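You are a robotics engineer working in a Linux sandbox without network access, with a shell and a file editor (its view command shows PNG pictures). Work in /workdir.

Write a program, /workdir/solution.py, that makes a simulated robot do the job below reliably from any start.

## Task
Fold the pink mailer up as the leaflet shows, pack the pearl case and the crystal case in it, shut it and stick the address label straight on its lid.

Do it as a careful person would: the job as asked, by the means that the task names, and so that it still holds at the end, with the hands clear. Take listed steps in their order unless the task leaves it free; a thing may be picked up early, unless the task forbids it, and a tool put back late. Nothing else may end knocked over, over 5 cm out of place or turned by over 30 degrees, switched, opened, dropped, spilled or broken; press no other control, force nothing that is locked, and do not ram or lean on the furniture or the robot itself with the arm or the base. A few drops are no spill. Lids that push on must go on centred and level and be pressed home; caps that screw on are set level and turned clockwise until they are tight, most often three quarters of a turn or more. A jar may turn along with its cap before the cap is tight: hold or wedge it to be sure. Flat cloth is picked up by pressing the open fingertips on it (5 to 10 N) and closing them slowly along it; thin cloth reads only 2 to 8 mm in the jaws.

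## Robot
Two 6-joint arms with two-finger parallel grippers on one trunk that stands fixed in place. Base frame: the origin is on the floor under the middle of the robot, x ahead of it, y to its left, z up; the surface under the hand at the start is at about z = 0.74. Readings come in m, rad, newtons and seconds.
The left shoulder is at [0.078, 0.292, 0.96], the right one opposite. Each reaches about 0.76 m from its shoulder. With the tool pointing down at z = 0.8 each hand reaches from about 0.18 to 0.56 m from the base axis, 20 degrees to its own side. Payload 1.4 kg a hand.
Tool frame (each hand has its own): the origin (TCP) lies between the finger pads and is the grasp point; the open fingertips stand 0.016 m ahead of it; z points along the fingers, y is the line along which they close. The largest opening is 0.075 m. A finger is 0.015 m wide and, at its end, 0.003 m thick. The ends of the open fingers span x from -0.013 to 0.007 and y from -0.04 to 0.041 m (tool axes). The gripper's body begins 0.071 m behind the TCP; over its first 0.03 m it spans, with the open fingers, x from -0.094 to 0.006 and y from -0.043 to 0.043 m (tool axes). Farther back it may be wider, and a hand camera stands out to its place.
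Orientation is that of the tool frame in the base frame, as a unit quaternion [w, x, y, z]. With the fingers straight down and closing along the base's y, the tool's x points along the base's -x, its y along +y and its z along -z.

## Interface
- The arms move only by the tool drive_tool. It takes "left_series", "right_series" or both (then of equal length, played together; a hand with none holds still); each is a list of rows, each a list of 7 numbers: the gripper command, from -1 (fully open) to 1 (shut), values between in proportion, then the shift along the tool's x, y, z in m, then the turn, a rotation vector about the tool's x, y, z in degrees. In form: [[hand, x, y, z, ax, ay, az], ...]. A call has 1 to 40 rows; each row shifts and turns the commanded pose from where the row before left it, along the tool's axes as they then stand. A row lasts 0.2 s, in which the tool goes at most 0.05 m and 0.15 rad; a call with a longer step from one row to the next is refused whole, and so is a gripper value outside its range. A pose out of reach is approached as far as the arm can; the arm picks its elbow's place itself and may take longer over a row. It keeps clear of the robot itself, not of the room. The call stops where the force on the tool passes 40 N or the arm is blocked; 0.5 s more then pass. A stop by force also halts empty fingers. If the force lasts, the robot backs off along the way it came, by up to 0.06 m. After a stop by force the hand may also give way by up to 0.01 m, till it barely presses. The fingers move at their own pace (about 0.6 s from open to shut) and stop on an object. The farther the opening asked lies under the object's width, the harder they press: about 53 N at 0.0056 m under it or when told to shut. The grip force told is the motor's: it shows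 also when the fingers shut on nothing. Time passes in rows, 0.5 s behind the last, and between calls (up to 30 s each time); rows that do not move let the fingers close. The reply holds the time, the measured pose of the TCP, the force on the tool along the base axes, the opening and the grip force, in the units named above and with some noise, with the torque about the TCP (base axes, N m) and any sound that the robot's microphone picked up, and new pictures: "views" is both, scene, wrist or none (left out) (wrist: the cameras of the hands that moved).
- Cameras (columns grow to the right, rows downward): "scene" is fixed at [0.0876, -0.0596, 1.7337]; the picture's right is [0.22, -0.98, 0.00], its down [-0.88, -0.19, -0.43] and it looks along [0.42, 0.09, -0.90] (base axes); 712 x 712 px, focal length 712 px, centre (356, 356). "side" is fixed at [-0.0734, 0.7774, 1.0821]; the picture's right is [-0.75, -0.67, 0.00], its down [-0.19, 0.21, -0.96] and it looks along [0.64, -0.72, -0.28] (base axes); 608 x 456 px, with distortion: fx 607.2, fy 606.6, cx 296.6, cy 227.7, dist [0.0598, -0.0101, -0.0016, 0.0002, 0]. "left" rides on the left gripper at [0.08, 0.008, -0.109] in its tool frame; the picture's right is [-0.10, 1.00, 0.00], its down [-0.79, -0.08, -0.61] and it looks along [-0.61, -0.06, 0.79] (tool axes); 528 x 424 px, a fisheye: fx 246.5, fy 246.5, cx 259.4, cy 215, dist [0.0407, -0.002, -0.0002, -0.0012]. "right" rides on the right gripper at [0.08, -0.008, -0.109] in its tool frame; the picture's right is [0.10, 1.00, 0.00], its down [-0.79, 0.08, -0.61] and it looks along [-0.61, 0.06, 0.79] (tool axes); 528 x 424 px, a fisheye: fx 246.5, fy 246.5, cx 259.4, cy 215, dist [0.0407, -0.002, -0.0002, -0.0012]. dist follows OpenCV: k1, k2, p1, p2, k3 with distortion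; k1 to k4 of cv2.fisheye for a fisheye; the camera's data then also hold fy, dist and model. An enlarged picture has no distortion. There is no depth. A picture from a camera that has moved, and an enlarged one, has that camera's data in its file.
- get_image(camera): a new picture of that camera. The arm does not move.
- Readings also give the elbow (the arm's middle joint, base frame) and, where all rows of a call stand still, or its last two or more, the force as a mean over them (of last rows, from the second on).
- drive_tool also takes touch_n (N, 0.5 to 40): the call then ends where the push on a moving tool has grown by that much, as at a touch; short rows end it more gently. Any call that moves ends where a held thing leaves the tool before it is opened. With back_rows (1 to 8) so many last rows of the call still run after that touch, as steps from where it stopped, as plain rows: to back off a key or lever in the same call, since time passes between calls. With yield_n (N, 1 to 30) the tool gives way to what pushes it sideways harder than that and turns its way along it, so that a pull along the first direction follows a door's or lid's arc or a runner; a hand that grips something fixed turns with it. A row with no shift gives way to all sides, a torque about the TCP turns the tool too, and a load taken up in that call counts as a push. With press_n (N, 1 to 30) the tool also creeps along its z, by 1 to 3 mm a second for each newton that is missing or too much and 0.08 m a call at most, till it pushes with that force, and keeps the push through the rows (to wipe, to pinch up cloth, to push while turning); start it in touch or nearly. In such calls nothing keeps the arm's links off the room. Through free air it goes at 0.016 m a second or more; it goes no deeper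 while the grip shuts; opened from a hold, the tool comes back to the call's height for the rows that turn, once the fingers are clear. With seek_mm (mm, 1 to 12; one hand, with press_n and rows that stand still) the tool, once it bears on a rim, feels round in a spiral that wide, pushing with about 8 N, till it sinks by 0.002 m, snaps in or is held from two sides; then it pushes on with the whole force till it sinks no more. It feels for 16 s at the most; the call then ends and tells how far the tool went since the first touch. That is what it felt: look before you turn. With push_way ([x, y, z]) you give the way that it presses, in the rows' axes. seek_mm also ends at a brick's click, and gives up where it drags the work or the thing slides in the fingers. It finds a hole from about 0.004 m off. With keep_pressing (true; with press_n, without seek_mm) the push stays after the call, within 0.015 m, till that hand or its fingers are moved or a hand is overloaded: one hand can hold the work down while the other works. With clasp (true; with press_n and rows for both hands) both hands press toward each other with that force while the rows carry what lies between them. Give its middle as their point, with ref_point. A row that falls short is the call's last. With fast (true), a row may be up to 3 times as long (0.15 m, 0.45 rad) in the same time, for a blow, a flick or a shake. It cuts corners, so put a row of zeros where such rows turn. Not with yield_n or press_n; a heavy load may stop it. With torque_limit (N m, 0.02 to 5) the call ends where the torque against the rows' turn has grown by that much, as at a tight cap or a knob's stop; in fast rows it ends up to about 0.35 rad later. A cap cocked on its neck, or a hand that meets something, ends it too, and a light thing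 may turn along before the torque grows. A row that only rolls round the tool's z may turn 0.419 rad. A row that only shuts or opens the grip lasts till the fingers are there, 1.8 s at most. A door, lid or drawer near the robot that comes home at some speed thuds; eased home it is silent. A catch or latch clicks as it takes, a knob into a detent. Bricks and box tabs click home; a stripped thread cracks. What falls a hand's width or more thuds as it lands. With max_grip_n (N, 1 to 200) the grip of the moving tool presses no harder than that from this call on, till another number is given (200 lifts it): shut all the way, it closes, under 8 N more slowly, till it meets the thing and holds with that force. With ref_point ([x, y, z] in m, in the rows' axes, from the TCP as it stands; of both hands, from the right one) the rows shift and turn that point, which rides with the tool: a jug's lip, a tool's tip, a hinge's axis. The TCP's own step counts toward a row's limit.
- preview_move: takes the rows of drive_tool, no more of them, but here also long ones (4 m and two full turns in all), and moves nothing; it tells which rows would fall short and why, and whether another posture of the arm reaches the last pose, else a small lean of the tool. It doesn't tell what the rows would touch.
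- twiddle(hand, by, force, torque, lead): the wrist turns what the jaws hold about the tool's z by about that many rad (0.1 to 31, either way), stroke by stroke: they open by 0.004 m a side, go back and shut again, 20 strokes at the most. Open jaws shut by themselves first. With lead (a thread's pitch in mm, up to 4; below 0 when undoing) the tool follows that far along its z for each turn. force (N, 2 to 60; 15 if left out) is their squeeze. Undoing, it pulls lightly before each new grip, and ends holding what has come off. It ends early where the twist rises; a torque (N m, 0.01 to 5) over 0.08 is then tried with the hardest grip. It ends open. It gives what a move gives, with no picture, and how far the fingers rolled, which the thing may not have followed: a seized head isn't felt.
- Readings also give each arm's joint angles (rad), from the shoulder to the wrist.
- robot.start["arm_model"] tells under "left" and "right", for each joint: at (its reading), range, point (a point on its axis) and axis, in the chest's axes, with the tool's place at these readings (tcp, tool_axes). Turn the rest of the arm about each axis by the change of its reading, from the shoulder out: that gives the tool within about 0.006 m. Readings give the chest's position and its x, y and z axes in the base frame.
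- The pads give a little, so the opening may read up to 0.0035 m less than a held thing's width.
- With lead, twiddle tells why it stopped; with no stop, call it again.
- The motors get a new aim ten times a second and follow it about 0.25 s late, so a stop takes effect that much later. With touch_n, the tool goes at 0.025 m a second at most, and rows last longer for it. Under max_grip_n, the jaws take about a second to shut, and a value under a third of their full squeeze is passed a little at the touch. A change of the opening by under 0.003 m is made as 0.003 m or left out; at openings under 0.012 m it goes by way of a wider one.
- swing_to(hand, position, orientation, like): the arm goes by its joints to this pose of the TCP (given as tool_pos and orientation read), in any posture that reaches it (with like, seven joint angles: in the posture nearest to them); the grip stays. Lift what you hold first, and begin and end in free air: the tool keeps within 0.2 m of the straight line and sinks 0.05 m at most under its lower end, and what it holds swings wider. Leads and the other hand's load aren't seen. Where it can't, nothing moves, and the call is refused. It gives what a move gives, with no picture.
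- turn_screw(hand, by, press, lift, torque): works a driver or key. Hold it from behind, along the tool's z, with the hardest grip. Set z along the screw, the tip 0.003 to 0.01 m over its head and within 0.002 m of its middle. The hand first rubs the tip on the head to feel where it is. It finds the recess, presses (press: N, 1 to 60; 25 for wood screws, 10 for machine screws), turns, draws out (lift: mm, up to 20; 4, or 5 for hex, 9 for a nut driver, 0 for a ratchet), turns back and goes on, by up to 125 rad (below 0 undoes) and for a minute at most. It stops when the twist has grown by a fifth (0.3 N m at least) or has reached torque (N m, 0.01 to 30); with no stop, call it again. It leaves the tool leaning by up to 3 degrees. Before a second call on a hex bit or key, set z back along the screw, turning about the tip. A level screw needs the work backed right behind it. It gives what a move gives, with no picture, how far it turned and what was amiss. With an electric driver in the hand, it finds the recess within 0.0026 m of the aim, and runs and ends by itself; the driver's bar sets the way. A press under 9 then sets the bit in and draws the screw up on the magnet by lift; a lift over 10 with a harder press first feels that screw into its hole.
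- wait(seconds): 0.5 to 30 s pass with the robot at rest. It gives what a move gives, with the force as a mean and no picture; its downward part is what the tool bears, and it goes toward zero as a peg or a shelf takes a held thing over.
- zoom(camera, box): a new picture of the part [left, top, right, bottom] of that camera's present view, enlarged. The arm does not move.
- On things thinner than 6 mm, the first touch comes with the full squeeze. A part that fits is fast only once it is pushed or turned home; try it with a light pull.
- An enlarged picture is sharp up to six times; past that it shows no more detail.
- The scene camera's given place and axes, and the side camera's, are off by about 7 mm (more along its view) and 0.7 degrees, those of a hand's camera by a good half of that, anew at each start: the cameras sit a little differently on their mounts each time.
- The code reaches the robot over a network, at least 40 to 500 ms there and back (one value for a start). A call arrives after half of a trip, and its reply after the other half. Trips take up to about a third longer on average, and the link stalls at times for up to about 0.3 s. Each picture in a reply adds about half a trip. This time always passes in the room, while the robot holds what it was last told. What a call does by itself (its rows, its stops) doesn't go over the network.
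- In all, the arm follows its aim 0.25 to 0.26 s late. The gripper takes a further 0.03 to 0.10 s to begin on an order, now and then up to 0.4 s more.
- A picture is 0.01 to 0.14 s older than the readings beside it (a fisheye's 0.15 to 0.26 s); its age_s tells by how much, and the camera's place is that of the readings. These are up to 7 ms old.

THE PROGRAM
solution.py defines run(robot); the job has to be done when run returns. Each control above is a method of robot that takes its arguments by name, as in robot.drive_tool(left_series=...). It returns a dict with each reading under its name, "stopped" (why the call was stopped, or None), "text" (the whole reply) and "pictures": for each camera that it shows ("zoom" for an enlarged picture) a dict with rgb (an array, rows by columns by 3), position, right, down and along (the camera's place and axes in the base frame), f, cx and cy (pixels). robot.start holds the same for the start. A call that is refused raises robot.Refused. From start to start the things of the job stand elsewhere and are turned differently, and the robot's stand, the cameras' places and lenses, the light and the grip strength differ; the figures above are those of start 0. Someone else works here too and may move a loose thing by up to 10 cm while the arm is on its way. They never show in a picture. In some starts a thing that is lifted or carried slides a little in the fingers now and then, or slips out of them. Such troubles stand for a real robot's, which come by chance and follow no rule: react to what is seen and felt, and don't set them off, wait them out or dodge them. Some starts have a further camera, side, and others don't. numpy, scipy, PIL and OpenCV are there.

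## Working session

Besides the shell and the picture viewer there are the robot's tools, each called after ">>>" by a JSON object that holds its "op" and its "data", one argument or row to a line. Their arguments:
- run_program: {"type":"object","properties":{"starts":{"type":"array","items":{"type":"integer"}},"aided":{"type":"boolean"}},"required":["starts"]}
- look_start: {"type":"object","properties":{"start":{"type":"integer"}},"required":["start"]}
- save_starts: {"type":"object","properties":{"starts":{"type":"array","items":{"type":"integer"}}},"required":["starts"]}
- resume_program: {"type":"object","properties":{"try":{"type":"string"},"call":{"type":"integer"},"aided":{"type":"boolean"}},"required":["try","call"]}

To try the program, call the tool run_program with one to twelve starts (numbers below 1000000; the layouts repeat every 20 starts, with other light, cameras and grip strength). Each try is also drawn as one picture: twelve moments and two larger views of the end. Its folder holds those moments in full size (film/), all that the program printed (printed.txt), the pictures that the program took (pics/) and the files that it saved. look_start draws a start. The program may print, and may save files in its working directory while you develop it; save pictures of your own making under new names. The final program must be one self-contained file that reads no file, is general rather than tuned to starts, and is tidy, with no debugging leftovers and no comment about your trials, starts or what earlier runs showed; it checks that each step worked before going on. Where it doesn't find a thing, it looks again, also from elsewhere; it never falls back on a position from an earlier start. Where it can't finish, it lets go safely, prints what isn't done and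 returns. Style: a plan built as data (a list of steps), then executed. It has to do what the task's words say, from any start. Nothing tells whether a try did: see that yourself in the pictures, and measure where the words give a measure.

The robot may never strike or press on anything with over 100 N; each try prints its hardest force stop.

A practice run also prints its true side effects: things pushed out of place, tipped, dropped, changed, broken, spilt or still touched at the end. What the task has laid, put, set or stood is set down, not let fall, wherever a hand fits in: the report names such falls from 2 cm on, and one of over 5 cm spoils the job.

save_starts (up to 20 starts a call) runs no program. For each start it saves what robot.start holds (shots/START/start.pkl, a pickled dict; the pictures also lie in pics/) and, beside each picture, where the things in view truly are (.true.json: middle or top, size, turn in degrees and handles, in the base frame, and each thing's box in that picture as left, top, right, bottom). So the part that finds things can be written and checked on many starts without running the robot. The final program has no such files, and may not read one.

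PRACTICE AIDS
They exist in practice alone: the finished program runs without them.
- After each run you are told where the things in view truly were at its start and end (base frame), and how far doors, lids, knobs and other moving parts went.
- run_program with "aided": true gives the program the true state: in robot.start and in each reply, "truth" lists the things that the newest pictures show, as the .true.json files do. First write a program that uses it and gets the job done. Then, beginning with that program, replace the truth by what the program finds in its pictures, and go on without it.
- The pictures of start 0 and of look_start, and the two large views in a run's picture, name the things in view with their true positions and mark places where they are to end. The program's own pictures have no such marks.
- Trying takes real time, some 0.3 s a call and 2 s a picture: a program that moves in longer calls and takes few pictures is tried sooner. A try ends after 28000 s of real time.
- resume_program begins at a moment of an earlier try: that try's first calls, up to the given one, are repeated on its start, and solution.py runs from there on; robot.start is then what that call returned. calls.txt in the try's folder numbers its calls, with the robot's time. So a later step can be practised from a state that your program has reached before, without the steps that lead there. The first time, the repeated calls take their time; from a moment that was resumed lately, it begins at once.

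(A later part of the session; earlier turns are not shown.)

>>> {"op": "run_program", "data": {
  "starts": [110,111,112,113,114,115,116,117,118,119],
  "aided": false
}}

```text
start 110: the program ran to its end; ended at 1608 s after 730 calls; force stops 0; side effects: none; picture: runs/130_start110/film.png
truly, at the start (base frame, m): pink mailer middle [0.218, -0.041, 0.741], turned -108.0 degrees; pearl case middle [0.41, 0.276, 0.748], turned -79.0 degrees; pink mailer inside top [0.222, -0.042, 0.742], turned -108.0 degrees; crystal case middle [0.423, 0.144, 0.748], turned 33.0 degrees; address label middle [0.294, -0.4, 0.815], turned -73.0 degrees; pink mailer right back ear middle [0.258, -0.171, 0.741], turned to 0.0 degrees (shut 90.0, open 0.0); pink mailer right lid wing middle [0.338, -0.187, 0.741], turned to 0.0 degrees (shut 90.0, open 0.0); pink mailer left wall top middle [0.264, 0.102, 0.741], turned to 0.0 degrees (shut 90.0, open 0.0); pink mailer left outer wall middle [0.254, 0.073, 0.741], turned to -0.0 degrees (shut 90.0, open 0.0); pink mailer left inner wall middle [0.273, 0.13, 0.741], turned to 0.0 degrees (shut 90.0, open 0.0); pink mailer back wall middle [0.294, -0.065, 0.741], turned to -0.0 degrees (shut 90.0, open 0.0); pink mailer right outer wall middle [0.181, -0.155, 0.741], turned to -0.0 degrees (shut 90.0, open 0.0); pink mailer lid middle [0.368, -0.089, 0.741], turned to -0.0 degrees (shut 90.0, open 0.0); pink mailer right wall top middle [0.172, -0.183, 0.741], turned to 0.0 degrees (shut 90.0, open 0.0); pink mailer left front ear middle [0.178, 0.09, 0.741], turned to -0.0 degrees (shut 90.0, open 0.0); pink mailer right inner wall middle [0.163, -0.211, 0.741], turned to 0.0 degrees (shut 90.0, open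 0.0)
truly, at the end (base frame, m): pink mailer middle [0.335, 0.005, 0.741], turned -90.0 degrees; pink mailer inside top [0.339, 0.005, 0.742], turned -90.0 degrees; address label middle [0.338, -0.017, 0.795], turned -89.0 degrees; pink mailer left wall top middle [0.334, 0.094, 0.796], turned to 86.1 degrees (shut 90.0, open 0.0); label feeder middle [0.335, -0.388, 0.777], turned -73.0 degrees; pink mailer right wall top middle [0.335, -0.085, 0.796], turned to 81.8 degrees (shut 90.0, open 0.0); pink mailer left outer wall middle [0.334, 0.097, 0.769], turned to 89.5 degrees (shut 90.0, open 0.0); pink mailer left lid wing middle [0.334, 0.087, 0.774], turned to 89.7 degrees (shut 90.0, open 0.0); pink mailer left inner wall middle [0.334, 0.091, 0.769], turned to 93.1 degrees (shut 90.0, open 0.0); pink mailer right outer wall middle [0.335, -0.087, 0.769], turned to 89.5 degrees (shut 90.0, open 0.0); pink mailer right inner wall middle [0.335, -0.081, 0.77], turned to 97.3 degrees (shut 90.0, open 0.0); pink mailer right lid wing middle [0.335, -0.077, 0.774], turned to 91.2 degrees (shut 90.0, open 0.0); pink mailer right front ear middle [0.306, -0.085, 0.767], turned to 89.5 degrees (shut 90.0, open 0.0); pink mailer lid middle [0.335, 0.005, 0.794], turned to 91.3 degrees (shut 90.0, open 0.0); pink mailer front wall middle [0.282, 0.005, 0.768], turned to 89.2 degrees (shut 90.0, open 0.0); pink mailer tuck flap middle [0.285, 0.005, 0.767], turned to 88.3 degrees (shut 90.0, open 0.0)
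truly, parts that move: pink mailer right back ear turns from 90 (shut) to 0 (open) degrees: 0 at the start, 0 to 156.3 on the way, 89.5 at the end; pink mailer right lid wing turns from 90 (shut) to 0 (open) degrees: 0 at the start, 0 to 154 on the way, 91.2 at the end; pink mailer left wall top turns from 90 (shut) to 0 (open) degrees: 0 at the start, -1.8 to 87.6 on the way, 86.1 at the end; pink mailer left outer wall turns from 90 (shut) to 0 (open) degrees: -0 at the start, -0.2 to 90.6 on the way, 89.5 at the end; pink mailer left inner wall turns from 90 (shut) to 0 (open) degrees: 0 at the start, 0 to 136 on the way, 93.1 at the end; pink mailer back wall turns from 90 (shut) to 0 (open) degrees: -0 at the start, -0.3 to 91.4 on the way, 91.2 at the end; pink mailer right outer wall turns from 90 (shut) to 0 (open) degrees: -0 at the start, -1.4 to 90.6 on the way, 89.5 at the end; pink mailer lid turns from 90 (shut) to 0 (open) degrees: -0 at the start, -24.5 to 91.5 on the way, 91.3 at the end
The mailer is folded, packed, shut and labelled.

start 111: the program ran to its end; ended at 1585 s after 865 calls; force stops 0; side effects: none; picture: runs/130_start111/film.png
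truly, at the start (base frame, m): pink mailer middle [0.295, 0.009, 0.741], turned -109.0 degrees; pearl case middle [0.511, 0.131, 0.748], turned 86.0 degrees; pink mailer inside top [0.299, 0.008, 0.742], turned -109.0 degrees; crystal case middle [0.341, 0.292, 0.748], turned -116.0 degrees; address label middle [0.338, -0.295, 0.815], turned -78.0 degrees; pink mailer right back ear middle [0.333, -0.122, 0.741], turned to 0.0 degrees (shut 90.0, open 0.0); pink mailer left outer wall middle [0.334, 0.122, 0.741], turned to -0.0 degrees (shut 90.0, open 0.0); pink mailer right outer wall middle [0.257, -0.104, 0.741], turned to -0.0 degrees (shut 90.0, open 0.0); pink mailer left wall top middle [0.344, 0.151, 0.741], turned to 0.0 degrees (shut 90.0, open 0.0); pink mailer left front ear middle [0.258, 0.14, 0.741], turned to -0.0 degrees (shut 90.0, open 0.0); pink mailer right wall top middle [0.247, -0.132, 0.741], turned to 0.0 degrees (shut 90.0, open 0.0); pink mailer left inner wall middle [0.353, 0.179, 0.741], turned to 0.0 degrees (shut 90.0, open 0.0); pink mailer right inner wall middle [0.238, -0.16, 0.741], turned to 0.0 degrees (shut 90.0, open 0.0); pink mailer right lid wing middle [0.413, -0.139, 0.741], turned to 0.0 degrees (shut 90.0, open 0.0); pink mailer left back ear middle [0.405, 0.09, 0.741], turned to 0.0 degrees (shut 90.0, open 0.0); label feeder middle [0.381, -0.286, 0.777], turned -78.0 degrees
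truly, at the end (base frame, m): pink mailer middle [0.332, 0.009, 0.741], turned -96.0 degrees; pink mailer inside top [0.336, 0.008, 0.742], turned -96.0 degrees; address label middle [0.331, -0.013, 0.795], turned -96.0 degrees; label feeder middle [0.381, -0.286, 0.777], turned -78.0 degrees; pink mailer left wall top middle [0.342, 0.098, 0.796], turned to 88.1 degrees (shut 90.0, open 0.0); pink mailer left front ear middle [0.312, 0.101, 0.767], turned to 89.8 degrees (shut 90.0, open 0.0); pink mailer left outer wall middle [0.342, 0.101, 0.769], turned to 89.5 degrees (shut 90.0, open 0.0); pink mailer right wall top middle [0.323, -0.08, 0.796], turned to 84.7 degrees (shut 90.0, open 0.0); pink mailer left lid wing middle [0.341, 0.091, 0.774], turned to 90.2 degrees (shut 90.0, open 0.0); pink mailer left inner wall middle [0.341, 0.094, 0.769], turned to 91.1 degrees (shut 90.0, open 0.0); pink mailer right outer wall middle [0.322, -0.083, 0.769], turned to 89.5 degrees (shut 90.0, open 0.0); pink mailer right lid wing middle [0.323, -0.073, 0.774], turned to 90.0 degrees (shut 90.0, open 0.0); pink mailer right inner wall middle [0.323, -0.077, 0.77], turned to 94.5 degrees (shut 90.0, open 0.0); pink mailer right front ear middle [0.293, -0.077, 0.767], turned to 89.4 degrees (shut 90.0, open 0.0); pink mailer lid middle [0.332, 0.009, 0.794], turned to 91.2 degrees (shut 90.0, open 0.0); pink mailer front wall middle [0.28, 0.014, 0.768], turned to 89.2 degrees (shut 90.0, open 0.0)
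truly, parts that move: pink mailer right back ear turns from 90 (shut) to 0 (open) degrees: 0 at the start, 0 to 158.7 on the way, 89.5 at the end; pink mailer left outer wall turns from 90 (shut) to 0 (open) degrees: -0 at the start, -0.4 to 90.5 on the way, 89.5 at the end; pink mailer right outer wall turns from 90 (shut) to 0 (open) degrees: -0 at the start, -0.2 to 90.6 on the way, 89.5 at the end; pink mailer left wall top turns from 90 (shut) to 0 (open) degrees: 0 at the start, -2 to 88.7 on the way, 88.1 at the end; pink mailer left front ear turns from 90 (shut) to 0 (open) degrees: -0 at the start, -21.8 to 160 on the way, 89.8 at the end; pink mailer right wall top turns from 90 (shut) to 0 (open) degrees: 0 at the start, -0.2 to 86.6 on the way, 84.7 at the end; pink mailer left inner wall turns from 90 (shut) to 0 (open) degrees: 0 at the start, 0 to 135 on the way, 91.1 at the end; pink mailer right inner wall turns from 90 (shut) to 0 (open) degrees: 0 at the start, 0 to 136.4 on the way, 94.5 at the end
The mailer is folded, packed, shut and labelled.

start 112: the program ran to its end; ended at 374 s after 198 calls; force stops 0; side effects: none; picture: runs/130_start112/film.png
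truly, at the start (base frame, m): pink mailer middle [0.276, -0.058, 0.741], turned -56.0 degrees; pearl case middle [0.292, 0.278, 0.748], turned 12.0 degrees; pink mailer inside top [0.279, -0.055, 0.742], turned -56.0 degrees; crystal case middle [0.473, 0.263, 0.748], turned -92.0 degrees; address label middle [0.37, -0.357, 0.815], turned -61.0 degrees; pink mailer left lid wing middle [0.349, 0.116, 0.741], turned to 0.0 degrees (shut 90.0, open 0.0); pink mailer left back ear middle [0.277, 0.079, 0.741], turned to 0.0 degrees (shut 90.0, open 0.0); pink mailer left outer wall middle [0.208, 0.041, 0.741], turned to -0.0 degrees (shut 90.0, open 0.0); pink mailer lid middle [0.406, 0.031, 0.741], turned to -0.0 degrees (shut 90.0, open 0.0); pink mailer left wall top middle [0.191, 0.066, 0.741], turned to 0.0 degrees (shut 90.0, open 0.0); pink mailer back wall middle [0.341, -0.013, 0.741], turned to -0.0 degrees (shut 90.0, open 0.0); pink mailer left inner wall middle [0.175, 0.091, 0.741], turned to 0.0 degrees (shut 90.0, open 0.0); pink mailer tuck flap middle [0.468, 0.073, 0.741], turned to -0.0 degrees (shut 90.0, open 0.0); pink mailer right outer wall middle [0.343, -0.156, 0.741], turned to -0.0 degrees (shut 90.0, open 0.0); pink mailer right front ear middle [0.274, -0.194, 0.741], turned to -0.0 degrees (shut 90.0, open 0.0); pink mailer right wall top middle [0.36, -0.181, 0.741], turned to 0.0 degrees (shut 90.0, open 0.0)
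truly, at the end (base frame, m): pink mailer middle [0.294, 0.05, 0.741], turned -97.0 degrees; pearl case middle [0.292, 0.278, 0.748], turned 12.0 degrees; pink mailer inside top [0.298, 0.049, 0.743], turned -97.0 degrees; crystal case middle [0.473, 0.263, 0.748], turned -92.0 degrees; address label middle [0.37, -0.357, 0.815], turned -61.0 degrees; pink mailer front wall middle [0.216, 0.06, 0.741], turned to 0.0 degrees (shut 90.0, open 0.0); pink mailer right front ear middle [0.203, -0.051, 0.741], turned to 0.2 degrees (shut 90.0, open 0.0); pink mailer left front ear middle [0.231, 0.171, 0.741], turned to 0.2 degrees (shut 90.0, open 0.0); pink mailer right outer wall middle [0.279, -0.069, 0.741], turned to 0.1 degrees (shut 90.0, open 0.0); pink mailer left outer wall middle [0.309, 0.168, 0.741], turned to 0.0 degrees (shut 90.0, open 0.0); pink mailer back wall middle [0.373, 0.04, 0.741], turned to -0.0 degrees (shut 90.0, open 0.0); pink mailer right wall top middle [0.276, -0.099, 0.741], turned to -0.5 degrees (shut 90.0, open 0.0); pink mailer left back ear middle [0.383, 0.128, 0.764], turned to 92.7 degrees (shut 90.0, open 0.0); pink mailer left wall top middle [0.313, 0.198, 0.741], turned to 0.6 degrees (shut 90.0, open 0.0); pink mailer right back ear middle [0.358, -0.069, 0.749], turned to 20.3 degrees (shut 90.0, open 0.0); pink mailer right inner wall middle [0.272, -0.126, 0.751], turned to 21.9 degrees (shut 90.0, open 0.0)
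truly, parts that move: pink mailer left lid wing turns from 90 (shut) to 0 (open) degrees: 0 at the start, 0 to 0.3 on the way, 0.3 at the end; pink mailer left back ear turns from 90 (shut) to 0 (open) degrees: 0 at the start, 0 to 157.1 on the way, 92.7 at the end; pink mailer left outer wall turns from 90 (shut) to 0 (open) degrees: -0 at the start, -0.2 to 0.2 on the way, 0 at the end; pink mailer lid turns from 90 (shut) to 0 (open) degrees: -0 at the start, -0 to 0.1 on the way, 0 at the end; pink mailer left wall top turns from 90 (shut) to 0 (open) degrees: 0 at the start, 0 to 9 on the way, 0.6 at the end; pink mailer back wall turns from 90 (shut) to 0 (open) degrees: -0 at the start, -0.1 to 0.1 on the way, -0 at the end; pink mailer left inner wall turns from 90 (shut) to 0 (open) degrees: 0 at the start, -0.3 to 44.4 on the way, 21.7 at the end; pink mailer tuck flap turns from 90 (shut) to 0 (open) degrees: -0 at the start, -0 to 0.3 on the way, 0.3 at the end
Could not fold the right back ear: a pose lies out of the right arm's reach. Not done: fold the right back ear; lift the front wall; raise the front wall; fold the right front ear; fold the left front ear; lift the back wall; lock the left side wall; lock the right side wall; pack the pearl case; pack the crystal case; fold the right wing; fold the left wing; fold the tuck flap; shut the lid; peel the label off its feeder; lay the label on the lid; press the label on.

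start 113: the program ran to its end; ended at 1595 s after 730 calls; force stops 1, the hardest at 40 N; side effects: none; picture: runs/130_start113/film.png
truly, at the start (base frame, m): pink mailer middle [0.392, -0.028, 0.741], turned -103.0 degrees; pearl case middle [0.549, 0.177, 0.748], turned 98.0 degrees; pink mailer inside top [0.396, -0.029, 0.742], turned -103.0 degrees; crystal case middle [0.468, 0.246, 0.748], turned 27.0 degrees; address label middle [0.549, -0.457, 0.815], turned -71.0 degrees; pink mailer left front ear middle [0.341, 0.098, 0.741], turned to -0.0 degrees (shut 90.0, open 0.0); pink mailer left outer wall middle [0.419, 0.089, 0.741], turned to -0.0 degrees (shut 90.0, open 0.0); pink mailer left wall top middle [0.425, 0.118, 0.741], turned to 0.0 degrees (shut 90.0, open 0.0); pink mailer front wall middle [0.315, -0.011, 0.741], turned to 0.0 degrees (shut 90.0, open 0.0); pink mailer left inner wall middle [0.432, 0.147, 0.741], turned to 0.0 degrees (shut 90.0, open 0.0); pink mailer right front ear middle [0.291, -0.12, 0.741], turned to -0.0 degrees (shut 90.0, open 0.0); pink mailer right wall top middle [0.359, -0.174, 0.741], turned to 0.0 degrees (shut 90.0, open 0.0); pink mailer right outer wall middle [0.366, -0.145, 0.741], turned to -0.0 degrees (shut 90.0, open 0.0); pink mailer right inner wall middle [0.353, -0.203, 0.741], turned to 0.0 degrees (shut 90.0, open 0.0); pink mailer left back ear middle [0.493, 0.064, 0.741], turned to 0.0 degrees (shut 90.0, open 0.0); pink mailer right back ear middle [0.444, -0.154, 0.741], turned to 0.0 degrees (shut 90.0, open 0.0)
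truly, at the end (base frame, m): pink mailer middle [0.357, 0.009, 0.741], turned -95.0 degrees; pink mailer inside top [0.361, 0.009, 0.742], turned -95.0 degrees; address label middle [0.356, -0.012, 0.795], turned -94.0 degrees; pink mailer left wall top middle [0.364, 0.098, 0.796], turned to 83.0 degrees (shut 90.0, open 0.0); pink mailer right wall top middle [0.349, -0.08, 0.796], turned to 83.1 degrees (shut 90.0, open 0.0); pink mailer left front ear middle [0.334, 0.1, 0.767], turned to 89.5 degrees (shut 90.0, open 0.0); pink mailer left outer wall middle [0.364, 0.101, 0.769], turned to 89.5 degrees (shut 90.0, open 0.0); pink mailer left inner wall middle [0.364, 0.095, 0.77], turned to 96.2 degrees (shut 90.0, open 0.0); pink mailer left lid wing middle [0.363, 0.09, 0.774], turned to 91.9 degrees (shut 90.0, open 0.0); pink mailer right outer wall middle [0.349, -0.083, 0.769], turned to 89.5 degrees (shut 90.0, open 0.0); pink mailer right inner wall middle [0.35, -0.077, 0.77], turned to 96.1 degrees (shut 90.0, open 0.0); pink mailer right lid wing middle [0.35, -0.073, 0.774], turned to 90.5 degrees (shut 90.0, open 0.0); pink mailer right front ear middle [0.32, -0.078, 0.767], turned to 89.5 degrees (shut 90.0, open 0.0); pink mailer lid middle [0.357, 0.009, 0.794], turned to 91.2 degrees (shut 90.0, open 0.0); pink mailer front wall middle [0.304, 0.013, 0.768], turned to 89.2 degrees (shut 90.0, open 0.0); pink mailer tuck flap middle [0.307, 0.013, 0.767], turned to 88.4 degrees (shut 90.0, open 0.0)
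truly, parts that move: pink mailer left front ear turns from 90 (shut) to 0 (open) degrees: -0 at the start, -11.7 to 160.8 on the way, 89.5 at the end; pink mailer left outer wall turns from 90 (shut) to 0 (open) degrees: -0 at the start, -0.2 to 90.5 on the way, 89.5 at the end; pink mailer left wall top turns from 90 (shut) to 0 (open) degrees: 0 at the start, -1.4 to 84.5 on the way, 83 at the end; pink mailer front wall turns from 90 (shut) to 0 (open) degrees: 0 at the start, 0 to 141.7 on the way, 89.2 at the end; pink mailer left inner wall turns from 90 (shut) to 0 (open) degrees: 0 at the start, 0 to 137.2 on the way, 96.2 at the end; pink mailer right front ear turns from 90 (shut) to 0 (open) degrees: -0 at the start, -11.7 to 164.5 on the way, 89.5 at the end; pink mailer right wall top turns from 90 (shut) to 0 (open) degrees: 0 at the start, -1.8 to 85.4 on the way, 83.1 at the end; pink mailer right outer wall turns from 90 (shut) to 0 (open) degrees: -0 at the start, -0.2 to 90.5 on the way, 89.5 at the end
The mailer is folded, packed, shut and labelled.

start 114: the program ran to its end; ended at 1270 s after 633 calls; force stops 0; side effects: none; picture: runs/130_start114/film.png
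truly, at the start (base frame, m): pink mailer middle [0.403, 0.001, 0.741], turned -108.0 degrees; pearl case middle [0.424, 0.353, 0.748], turned 36.0 degrees; pink mailer inside top [0.407, -0.001, 0.742], turned -108.0 degrees; crystal case middle [0.66, 0.214, 0.748], turned 15.0 degrees; address label middle [0.436, -0.363, 0.815], turned -103.0 degrees; pink mailer right front ear middle [0.294, -0.081, 0.741], turned to -0.0 degrees (shut 90.0, open 0.0); pink mailer right outer wall middle [0.366, -0.113, 0.741], turned to -0.0 degrees (shut 90.0, open 0.0); pink mailer right wall top middle [0.356, -0.141, 0.741], turned to 0.0 degrees (shut 90.0, open 0.0); pink mailer right inner wall middle [0.347, -0.169, 0.741], turned to 0.0 degrees (shut 90.0, open 0.0); pink mailer right back ear middle [0.442, -0.13, 0.741], turned to 0.0 degrees (shut 90.0, open 0.0); pink mailer front wall middle [0.328, 0.025, 0.741], turned to 0.0 degrees (shut 90.0, open 0.0); pink mailer back wall middle [0.479, -0.024, 0.741], turned to -0.0 degrees (shut 90.0, open 0.0); pink mailer left front ear middle [0.364, 0.131, 0.741], turned to -0.0 degrees (shut 90.0, open 0.0); pink mailer right lid wing middle [0.522, -0.146, 0.741], turned to 0.0 degrees (shut 90.0, open 0.0); pink mailer lid middle [0.553, -0.049, 0.741], turned to -0.0 degrees (shut 90.0, open 0.0); pink mailer left outer wall middle [0.441, 0.114, 0.741], turned to -0.0 degrees (shut 90.0, open 0.0)
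truly, at the end (base frame, m): pink mailer middle [0.342, 0.0, 0.741], turned -89.0 degrees; pink mailer inside top [0.346, 0.001, 0.742], turned -89.0 degrees; address label middle [0.343, -0.021, 0.795], turned -89.0 degrees; pink mailer left wall top middle [0.34, 0.09, 0.796], turned to 83.2 degrees (shut 90.0, open 0.0); label feeder middle [0.478, -0.373, 0.777], turned -103.0 degrees; pink mailer right wall top middle [0.344, -0.089, 0.796], turned to 84.3 degrees (shut 90.0, open 0.0); pink mailer left outer wall middle [0.34, 0.093, 0.769], turned to 89.5 degrees (shut 90.0, open 0.0); pink mailer left front ear middle [0.31, 0.089, 0.767], turned to 89.5 degrees (shut 90.0, open 0.0); pink mailer left lid wing middle [0.34, 0.083, 0.774], turned to 89.6 degrees (shut 90.0, open 0.0); pink mailer left inner wall middle [0.34, 0.087, 0.77], turned to 96.0 degrees (shut 90.0, open 0.0); pink mailer right outer wall middle [0.344, -0.092, 0.769], turned to 89.5 degrees (shut 90.0, open 0.0); pink mailer right lid wing middle [0.343, -0.082, 0.774], turned to 90.6 degrees (shut 90.0, open 0.0); pink mailer right inner wall middle [0.344, -0.086, 0.77], turned to 94.9 degrees (shut 90.0, open 0.0); pink mailer right front ear middle [0.314, -0.09, 0.767], turned to 89.5 degrees (shut 90.0, open 0.0); pink mailer lid middle [0.342, 0.0, 0.794], turned to 91.2 degrees (shut 90.0, open 0.0); pink mailer back wall middle [0.393, 0.002, 0.769], turned to 91.3 degrees (shut 90.0, open 0.0)
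truly, parts that move: pink mailer right front ear turns from 90 (shut) to 0 (open) degrees: -0 at the start, -19.3 to 162.2 on the way, 89.5 at the end; pink mailer right outer wall turns from 90 (shut) to 0 (open) degrees: -0 at the start, -0.2 to 90.5 on the way, 89.5 at the end; pink mailer right wall top turns from 90 (shut) to 0 (open) degrees: 0 at the start, 0 to 86.4 on the way, 84.3 at the end; pink mailer right inner wall turns from 90 (shut) to 0 (open) degrees: 0 at the start, 0 to 135.5 on the way, 94.9 at the end; pink mailer right back ear turns from 90 (shut) to 0 (open) degrees: 0 at the start, 0 to 155 on the way, 89.4 at the end; pink mailer front wall turns from 90 (shut) to 0 (open) degrees: 0 at the start, 0 to 144.5 on the way, 89.2 at the end; pink mailer back wall turns from 90 (shut) to 0 (open) degrees: -0 at the start, -0.1 to 91.4 on the way, 91.3 at the end; pink mailer left front ear turns from 90 (shut) to 0 (open) degrees: -0 at the start, -19.3 to 160.5 on the way, 89.5 at the end
The mailer is folded, packed, shut and labelled.

start 115: the program ran to its end; ended at 1309 s after 613 calls; force stops 0; side effects: none; picture: runs/130_start115/film.png
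truly, at the start (base frame, m): pink mailer middle [0.354, 0.019, 0.741], turned -81.0 degrees; pearl case middle [0.572, 0.284, 0.748], turned 77.0 degrees; pink mailer inside top [0.358, 0.019, 0.742], turned -81.0 degrees; crystal case middle [0.456, 0.288, 0.748], turned 117.0 degrees; address label middle [0.562, -0.214, 0.815], turned -54.0 degrees; pink mailer right inner wall middle [0.382, -0.158, 0.741], turned to 0.0 degrees (shut 90.0, open 0.0); pink mailer right wall top middle [0.377, -0.129, 0.741], turned to 0.0 degrees (shut 90.0, open 0.0); label feeder middle [0.596, -0.189, 0.777], turned -54.0 degrees; pink mailer left inner wall middle [0.327, 0.196, 0.741], turned to 0.0 degrees (shut 90.0, open 0.0); pink mailer right outer wall middle [0.372, -0.1, 0.741], turned to -0.0 degrees (shut 90.0, open 0.0); pink mailer right front ear middle [0.294, -0.104, 0.741], turned to -0.0 degrees (shut 90.0, open 0.0)
truly, at the end (base frame, m): pink mailer middle [0.369, -0.005, 0.741], turned -91.0 degrees; pink mailer inside top [0.373, -0.005, 0.742], turned -91.0 degrees; address label middle [0.37, -0.025, 0.795], turned -90.0 degrees; pink mailer right wall top middle [0.368, -0.094, 0.796], turned to 83.0 degrees (shut 90.0, open 0.0); pink mailer left wall top middle [0.371, 0.085, 0.796], turned to 85.0 degrees (shut 90.0, open 0.0); pink mailer right outer wall middle [0.367, -0.097, 0.769], turned to 89.5 degrees (shut 90.0, open 0.0); pink mailer left front ear middle [0.341, 0.085, 0.767], turned to 89.8 degrees (shut 90.0, open 0.0); pink mailer right lid wing middle [0.368, -0.087, 0.774], turned to 90.2 degrees (shut 90.0, open 0.0); pink mailer right inner wall middle [0.368, -0.091, 0.77], turned to 96.2 degrees (shut 90.0, open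 0.0); pink mailer left outer wall middle [0.371, 0.088, 0.769], turned to 89.5 degrees (shut 90.0, open 0.0); pink mailer left lid wing middle [0.371, 0.078, 0.774], turned to 89.7 degrees (shut 90.0, open 0.0); pink mailer left inner wall middle [0.371, 0.081, 0.77], turned to 94.2 degrees (shut 90.0, open 0.0); pink mailer right front ear middle [0.338, -0.093, 0.767], turned to 89.5 degrees (shut 90.0, open 0.0); label feeder middle [0.596, -0.189, 0.777], turned -54.0 degrees; pink mailer lid middle [0.37, -0.005, 0.794], turned to 91.4 degrees (shut 90.0, open 0.0); pink mailer back wall middle [0.421, -0.006, 0.769], turned to 91.1 degrees (shut 90.0, open 0.0)
truly, parts that move: pink mailer right inner wall turns from 90 (shut) to 0 (open) degrees: 0 at the start, 0 to 137.5 on the way, 96.2 at the end; pink mailer right wall top turns from 90 (shut) to 0 (open) degrees: 0 at the start, -1.7 to 84.9 on the way, 83 at the end; pink mailer left inner wall turns from 90 (shut) to 0 (open) degrees: 0 at the start, 0 to 137.2 on the way, 94.2 at the end; pink mailer right outer wall turns from 90 (shut) to 0 (open) degrees: -0 at the start, -0.2 to 90.5 on the way, 89.5 at the end; pink mailer right front ear turns from 90 (shut) to 0 (open) degrees: -0 at the start, -13.5 to 165.4 on the way, 89.5 at the end; pink mailer left wall top turns from 90 (shut) to 0 (open) degrees: 0 at the start, 0 to 86.4 on the way, 85 at the end; pink mailer left outer wall turns from 90 (shut) to 0 (open) degrees: -0 at the start, -0.2 to 90.6 on the way, 89.5 at the end; pink mailer left back ear turns from 90 (shut) to 0 (open) degrees: 0 at the start, 0 to 159.8 on the way, 90 at the end
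The mailer is folded, packed, shut and labelled.

start 116: the program ran to its end; ended at 1316 s after 628 calls; force stops 1, the hardest at 40 N; side effects: none; picture: runs/130_start116/film.png
truly, at the start (base frame, m): pink mailer middle [0.376, 0.03, 0.741], turned -75.0 degrees; pearl case middle [0.38, 0.303, 0.748], turned -36.0 degrees; pink mailer inside top [0.379, 0.031, 0.742], turned -75.0 degrees; crystal case middle [0.601, 0.286, 0.748], turned -39.0 degrees; address label middle [0.444, -0.391, 0.815], turned -112.0 degrees; pink mailer left wall top middle [0.337, 0.174, 0.741], turned to 0.0 degrees (shut 90.0, open 0.0); pink mailer left inner wall middle [0.329, 0.203, 0.741], turned to 0.0 degrees (shut 90.0, open 0.0); pink mailer left outer wall middle [0.345, 0.145, 0.741], turned to -0.0 degrees (shut 90.0, open 0.0); pink mailer left back ear middle [0.422, 0.158, 0.741], turned to 0.0 degrees (shut 90.0, open 0.0); pink mailer left front ear middle [0.271, 0.118, 0.741], turned to -0.0 degrees (shut 90.0, open 0.0); pink mailer left lid wing middle [0.502, 0.17, 0.741], turned to 0.0 degrees (shut 90.0, open 0.0); pink mailer back wall middle [0.453, 0.051, 0.741], turned to -0.0 degrees (shut 90.0, open 0.0); pink mailer front wall middle [0.299, 0.009, 0.741], turned to 0.0 degrees (shut 90.0, open 0.0); pink mailer right front ear middle [0.329, -0.098, 0.741], turned to -0.0 degrees (shut 90.0, open 0.0); pink mailer lid middle [0.528, 0.071, 0.741], turned to -0.0 degrees (shut 90.0, open 0.0); pink mailer right outer wall middle [0.407, -0.085, 0.741], turned to -0.0 degrees (shut 90.0, open 0.0)
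truly, at the end (base frame, m): pink mailer middle [0.342, -0.006, 0.741], turned -88.0 degrees; pink mailer inside top [0.346, -0.006, 0.742], turned -88.0 degrees; address label middle [0.344, -0.024, 0.795], turned -88.0 degrees; pink mailer left wall top middle [0.339, 0.083, 0.796], turned to 84.6 degrees (shut 90.0, open 0.0); pink mailer right wall top middle [0.346, -0.095, 0.796], turned to 83.2 degrees (shut 90.0, open 0.0); pink mailer left outer wall middle [0.339, 0.086, 0.769], turned to 89.5 degrees (shut 90.0, open 0.0); pink mailer right outer wall middle [0.346, -0.098, 0.769], turned to 89.5 degrees (shut 90.0, open 0.0); pink mailer left front ear middle [0.309, 0.082, 0.767], turned to 89.9 degrees (shut 90.0, open 0.0); pink mailer left inner wall middle [0.339, 0.08, 0.77], turned to 94.6 degrees (shut 90.0, open 0.0); pink mailer left lid wing middle [0.339, 0.076, 0.774], turned to 91.5 degrees (shut 90.0, open 0.0); pink mailer right lid wing middle [0.345, -0.088, 0.774], turned to 90.3 degrees (shut 90.0, open 0.0); pink mailer right inner wall middle [0.345, -0.092, 0.77], turned to 96.0 degrees (shut 90.0, open 0.0); label feeder middle [0.484, -0.407, 0.777], turned -112.0 degrees; pink mailer right front ear middle [0.316, -0.096, 0.767], turned to 89.5 degrees (shut 90.0, open 0.0); pink mailer lid middle [0.342, -0.006, 0.794], turned to 91.2 degrees (shut 90.0, open 0.0); pink mailer back wall middle [0.394, -0.004, 0.769], turned to 91.2 degrees (shut 90.0, open 0.0)
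truly, parts that move: pink mailer left wall top turns from 90 (shut) to 0 (open) degrees: 0 at the start, -3.7 to 86 on the way, 84.6 at the end; pink mailer left inner wall turns from 90 (shut) to 0 (open) degrees: 0 at the start, 0 to 138.1 on the way, 94.6 at the end; pink mailer left outer wall turns from 90 (shut) to 0 (open) degrees: -0 at the start, -0.2 to 90.6 on the way, 89.5 at the end; pink mailer left back ear turns from 90 (shut) to 0 (open) degrees: 0 at the start, 0 to 157.6 on the way, 90 at the end; pink mailer left front ear turns from 90 (shut) to 0 (open) degrees: -0 at the start, -20.3 to 162.4 on the way, 89.9 at the end; pink mailer left lid wing turns from 90 (shut) to 0 (open) degrees: 0 at the start, 0 to 154.5 on the way, 91.5 at the end; pink mailer back wall turns from 90 (shut) to 0 (open) degrees: -0 at the start, -0.2 to 91.4 on the way, 91.2 at the end; pink mailer front wall turns from 90 (shut) to 0 (open) degrees: 0 at the start, 0 to 144.7 on the way, 89.2 at the end
The mailer is folded, packed, shut and labelled.

start 117: the program ran to its end; ended at 1544 s after 836 calls; force stops 0; side effects: none; picture: runs/130_start117/film.png
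truly, at the start (base frame, m): pink mailer middle [0.264, -0.122, 0.741], turned -91.0 degrees; pearl case middle [0.214, 0.246, 0.748], turned 99.0 degrees; pink mailer inside top [0.268, -0.122, 0.742], turned -91.0 degrees; crystal case middle [0.357, 0.294, 0.748], turned 142.0 degrees; address label middle [0.384, -0.335, 0.815], turned -86.0 degrees; pink mailer left inner wall middle [0.266, 0.057, 0.741], turned to 0.0 degrees (shut 90.0, open 0.0); pink mailer left wall top middle [0.265, 0.027, 0.741], turned to 0.0 degrees (shut 90.0, open 0.0); pink mailer left outer wall middle [0.265, -0.003, 0.741], turned to -0.0 degrees (shut 90.0, open 0.0); pink mailer left back ear middle [0.343, -0.011, 0.741], turned to 0.0 degrees (shut 90.0, open 0.0); pink mailer back wall middle [0.343, -0.123, 0.741], turned to -0.0 degrees (shut 90.0, open 0.0); pink mailer right outer wall middle [0.263, -0.242, 0.741], turned to -0.0 degrees (shut 90.0, open 0.0); pink mailer right back ear middle [0.341, -0.235, 0.741], turned to 0.0 degrees (shut 90.0, open 0.0); pink mailer right wall top middle [0.262, -0.272, 0.741], turned to 0.0 degrees (shut 90.0, open 0.0); pink mailer front wall middle [0.185, -0.121, 0.741], turned to 0.0 degrees (shut 90.0, open 0.0); pink mailer left front ear middle [0.187, -0.009, 0.741], turned to -0.0 degrees (shut 90.0, open 0.0); pink mailer right front ear middle [0.185, -0.233, 0.741], turned to -0.0 degrees (shut 90.0, open 0.0)
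truly, at the end (base frame, m): pink mailer middle [0.351, -0.003, 0.741], turned -88.0 degrees; pink mailer inside top [0.355, -0.003, 0.742], turned -88.0 degrees; address label middle [0.355, -0.022, 0.795], turned -88.0 degrees; label feeder middle [0.426, -0.332, 0.777], turned -86.0 degrees; pink mailer left wall top middle [0.348, 0.086, 0.796], turned to 93.4 degrees (shut 90.0, open 0.0); pink mailer right wall top middle [0.354, -0.093, 0.796], turned to 84.3 degrees (shut 90.0, open 0.0); pink mailer left outer wall middle [0.348, 0.089, 0.769], turned to 89.5 degrees (shut 90.0, open 0.0); pink mailer right outer wall middle [0.354, -0.096, 0.769], turned to 89.5 degrees (shut 90.0, open 0.0); pink mailer left front ear middle [0.318, 0.085, 0.767], turned to 89.5 degrees (shut 90.0, open 0.0); pink mailer left lid wing middle [0.348, 0.079, 0.774], turned to 89.9 degrees (shut 90.0, open 0.0); pink mailer left inner wall middle [0.348, 0.083, 0.769], turned to 85.8 degrees (shut 90.0, open 0.0); pink mailer right lid wing middle [0.353, -0.085, 0.774], turned to 91.1 degrees (shut 90.0, open 0.0); pink mailer right inner wall middle [0.354, -0.089, 0.77], turned to 94.9 degrees (shut 90.0, open 0.0); pink mailer right front ear middle [0.324, -0.094, 0.767], turned to 89.5 degrees (shut 90.0, open 0.0); pink mailer lid middle [0.351, -0.003, 0.794], turned to 91.2 degrees (shut 90.0, open 0.0); pink mailer back wall middle [0.402, -0.002, 0.769], turned to 91.2 degrees (shut 90.0, open 0.0)
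truly, parts that move: pink mailer left inner wall turns from 90 (shut) to 0 (open) degrees: 0 at the start, 0 to 135.5 on the way, 85.8 at the end; pink mailer left wall top turns from 90 (shut) to 0 (open) degrees: 0 at the start, -2 to 94.8 on the way, 93.4 at the end; pink mailer left outer wall turns from 90 (shut) to 0 (open) degrees: -0 at the start, -0.2 to 90.5 on the way, 89.5 at the end; pink mailer left back ear turns from 90 (shut) to 0 (open) degrees: 0 at the start, 0 to 157.2 on the way, 90 at the end; pink mailer back wall turns from 90 (shut) to 0 (open) degrees: -0 at the start, -0 to 91.4 on the way, 91.2 at the end; pink mailer right outer wall turns from 90 (shut) to 0 (open) degrees: -0 at the start, -0.2 to 90.5 on the way, 89.5 at the end; pink mailer right back ear turns from 90 (shut) to 0 (open) degrees: 0 at the start, 0 to 152.5 on the way, 89.5 at the end; pink mailer right wall top turns from 90 (shut) to 0 (open) degrees: 0 at the start, -0.1 to 86.1 on the way, 84.3 at the end
The mailer is folded, packed, shut and labelled.

start 118: the program ran to its end; ended at 1526 s after 809 calls; force stops 0; side effects: none; picture: runs/130_start118/film.png
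truly, at the start (base frame, m): pink mailer middle [0.31, -0.054, 0.741], turned -102.0 degrees; pearl case middle [0.466, 0.116, 0.748], turned -131.0 degrees; pink mailer inside top [0.314, -0.055, 0.742], turned -102.0 degrees; crystal case middle [0.332, 0.282, 0.748], turned 11.0 degrees; address label middle [0.497, -0.24, 0.815], turned -108.0 degrees; pink mailer right outer wall middle [0.285, -0.171, 0.741], turned to -0.0 degrees (shut 90.0, open 0.0); pink mailer left inner wall middle [0.347, 0.121, 0.741], turned to 0.0 degrees (shut 90.0, open 0.0); pink mailer right back ear middle [0.363, -0.18, 0.741], turned to 0.0 degrees (shut 90.0, open 0.0); pink mailer right wall top middle [0.279, -0.201, 0.741], turned to 0.0 degrees (shut 90.0, open 0.0); pink mailer back wall middle [0.388, -0.071, 0.741], turned to -0.0 degrees (shut 90.0, open 0.0); pink mailer right front ear middle [0.211, -0.148, 0.741], turned to -0.0 degrees (shut 90.0, open 0.0); pink mailer left wall top middle [0.341, 0.092, 0.741], turned to 0.0 degrees (shut 90.0, open 0.0); pink mailer right inner wall middle [0.273, -0.23, 0.741], turned to 0.0 degrees (shut 90.0, open 0.0); pink mailer front wall middle [0.233, -0.038, 0.741], turned to 0.0 degrees (shut 90.0, open 0.0); pink mailer left outer wall middle [0.335, 0.062, 0.741], turned to -0.0 degrees (shut 90.0, open 0.0); pink mailer right lid wing middle [0.444, -0.187, 0.741], turned to 0.0 degrees (shut 90.0, open 0.0)
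truly, at the end (base frame, m): pink mailer middle [0.369, 0.002, 0.741], turned -88.0 degrees; pink mailer inside top [0.373, 0.002, 0.742], turned -88.0 degrees; address label middle [0.371, -0.018, 0.795], turned -88.0 degrees; pink mailer right wall top middle [0.372, -0.088, 0.796], turned to 83.1 degrees (shut 90.0, open 0.0); label feeder middle [0.538, -0.253, 0.777], turned -108.0 degrees; pink mailer left wall top middle [0.366, 0.091, 0.796], turned to 83.6 degrees (shut 90.0, open 0.0); pink mailer right outer wall middle [0.373, -0.091, 0.769], turned to 89.5 degrees (shut 90.0, open 0.0); pink mailer left front ear middle [0.337, 0.09, 0.767], turned to 89.5 degrees (shut 90.0, open 0.0); pink mailer right lid wing middle [0.372, -0.081, 0.774], turned to 89.5 degrees (shut 90.0, open 0.0); pink mailer right inner wall middle [0.372, -0.085, 0.77], turned to 96.1 degrees (shut 90.0, open 0.0); pink mailer left outer wall middle [0.366, 0.094, 0.769], turned to 89.5 degrees (shut 90.0, open 0.0); pink mailer left inner wall middle [0.366, 0.088, 0.77], turned to 95.6 degrees (shut 90.0, open 0.0); pink mailer left lid wing middle [0.367, 0.083, 0.774], turned to 91.0 degrees (shut 90.0, open 0.0); pink mailer right front ear middle [0.343, -0.089, 0.767], turned to 89.5 degrees (shut 90.0, open 0.0); pink mailer lid middle [0.37, 0.002, 0.794], turned to 91.3 degrees (shut 90.0, open 0.0); pink mailer front wall middle [0.317, 0.0, 0.768], turned to 89.3 degrees (shut 90.0, open 0.0)
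truly, parts that move: pink mailer right outer wall turns from 90 (shut) to 0 (open) degrees: -0 at the start, -0.2 to 90.6 on the way, 89.5 at the end; pink mailer left inner wall turns from 90 (shut) to 0 (open) degrees: 0 at the start, 0 to 135 on the way, 95.6 at the end; pink mailer right back ear turns from 90 (shut) to 0 (open) degrees: 0 at the start, 0 to 160.7 on the way, 89.5 at the end; pink mailer right wall top turns from 90 (shut) to 0 (open) degrees: 0 at the start, -1.8 to 85 on the way, 83.1 at the end; pink mailer back wall turns from 90 (shut) to 0 (open) degrees: -0 at the start, -0.5 to 91.5 on the way, 91.2 at the end; pink mailer right front ear turns from 90 (shut) to 0 (open) degrees: -0 at the start, -26.9 to 164.6 on the way, 89.5 at the end; pink mailer left wall top turns from 90 (shut) to 0 (open) degrees: 0 at the start, -1.3 to 84.9 on the way, 83.6 at the end; pink mailer right inner wall turns from 90 (shut) to 0 (open) degrees: 0 at the start, 0 to 138.6 on the way, 96.1 at the end
The mailer is folded, packed, shut and labelled.

start 119: the program ran to its end; ended at 1310 s after 651 calls; force stops 0; side effects: none; picture: runs/130_start119/film.png
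truly, at the start (base frame, m): pink mailer middle [0.282, 0.052, 0.741], turned -88.0 degrees; pearl case middle [0.351, 0.299, 0.748], turned 116.0 degrees; pink mailer inside top [0.286, 0.052, 0.742], turned -88.0 degrees; crystal case middle [0.533, 0.303, 0.748], turned 60.0 degrees; address label middle [0.447, -0.309, 0.815], turned -88.0 degrees; pink mailer right outer wall middle [0.286, -0.068, 0.741], turned to -0.0 degrees (shut 90.0, open 0.0); pink mailer left inner wall middle [0.275, 0.231, 0.741], turned to 0.0 degrees (shut 90.0, open 0.0); pink mailer left wall top middle [0.277, 0.201, 0.741], turned to 0.0 degrees (shut 90.0, open 0.0); pink mailer right wall top middle [0.287, -0.098, 0.741], turned to 0.0 degrees (shut 90.0, open 0.0); pink mailer right front ear middle [0.208, -0.063, 0.741], turned to -0.0 degrees (shut 90.0, open 0.0); pink mailer left outer wall middle [0.278, 0.171, 0.741], turned to -0.0 degrees (shut 90.0, open 0.0); pink mailer left back ear middle [0.356, 0.166, 0.741], turned to 0.0 degrees (shut 90.0, open 0.0); pink mailer right inner wall middle [0.288, -0.128, 0.741], turned to 0.0 degrees (shut 90.0, open 0.0); pink mailer right back ear middle [0.364, -0.058, 0.741], turned to 0.0 degrees (shut 90.0, open 0.0); pink mailer front wall middle [0.203, 0.049, 0.741], turned to -0.0 degrees (shut 90.0, open 0.0); pink mailer back wall middle [0.361, 0.054, 0.741], turned to -0.0 degrees (shut 90.0, open 0.0)
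truly, at the end (base frame, m): pink mailer middle [0.489, -0.165, 0.741], turned -21.0 degrees; pearl case middle [0.507, -0.189, 0.75], turned -114.0 degrees; pink mailer inside top [0.49, -0.162, 0.742], turned -21.0 degrees; crystal case middle [0.456, -0.174, 0.75], turned 59.0 degrees; address label middle [0.447, -0.309, 0.815], turned -88.0 degrees; pink mailer tuck flap middle [0.476, -0.198, 0.866], turned to 72.0 degrees (shut 90.0, open 0.0); label feeder middle [0.49, -0.307, 0.777], turned -88.0 degrees; pink mailer front wall middle [0.47, -0.214, 0.768], turned to 89.9 degrees (shut 90.0, open 0.0); pink mailer left lid wing middle [0.412, -0.133, 0.824], turned to 89.4 degrees (shut 90.0, open 0.0); pink mailer lid middle [0.495, -0.148, 0.835], turned to 37.8 degrees (shut 90.0, open 0.0); pink mailer right lid wing middle [0.567, -0.192, 0.824], turned to 88.7 degrees (shut 90.0, open 0.0); pink mailer left wall top middle [0.405, -0.134, 0.796], turned to 93.8 degrees (shut 90.0, open 0.0); pink mailer right wall top middle [0.572, -0.197, 0.796], turned to 82.9 degrees (shut 90.0, open 0.0); pink mailer left outer wall middle [0.402, -0.133, 0.769], turned to 89.5 degrees (shut 90.0, open 0.0); pink mailer right inner wall middle [0.569, -0.196, 0.77], turned to 96.3 degrees (shut 90.0, open 0.0); pink mailer right outer wall middle [0.575, -0.198, 0.769], turned to 89.5 degrees (shut 90.0, open 0.0)
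truly, parts that move: pink mailer right outer wall turns from 90 (shut) to 0 (open) degrees: -0 at the start, -0.2 to 90.5 on the way, 89.5 at the end; pink mailer left inner wall turns from 90 (shut) to 0 (open) degrees: 0 at the start, 0 to 139.1 on the way, 85.5 at the end; pink mailer left wall top turns from 90 (shut) to 0 (open) degrees: 0 at the start, 0 to 95.2 on the way, 93.8 at the end; pink mailer right wall top turns from 90 (shut) to 0 (open) degrees: 0 at the start, -2.6 to 85.1 on the way, 82.9 at the end; pink mailer right front ear turns from 90 (shut) to 0 (open) degrees: -0 at the start, -24.8 to 163.4 on the way, 89.5 at the end; pink mailer left outer wall turns from 90 (shut) to 0 (open) degrees: -0 at the start, -0.2 to 90.6 on the way, 89.5 at the end; pink mailer left back ear turns from 90 (shut) to 0 (open) degrees: 0 at the start, 0 to 154 on the way, 89.5 at the end; pink mailer right inner wall turns from 90 (shut) to 0 (open) degrees: 0 at the start, 0 to 139.1 on the way, 96.3 at the end
Could not shut the lid: no hand can slide the mailer. Not done: shut the lid; peel the label off its feeder; lay the label on the lid; press the label on.
```

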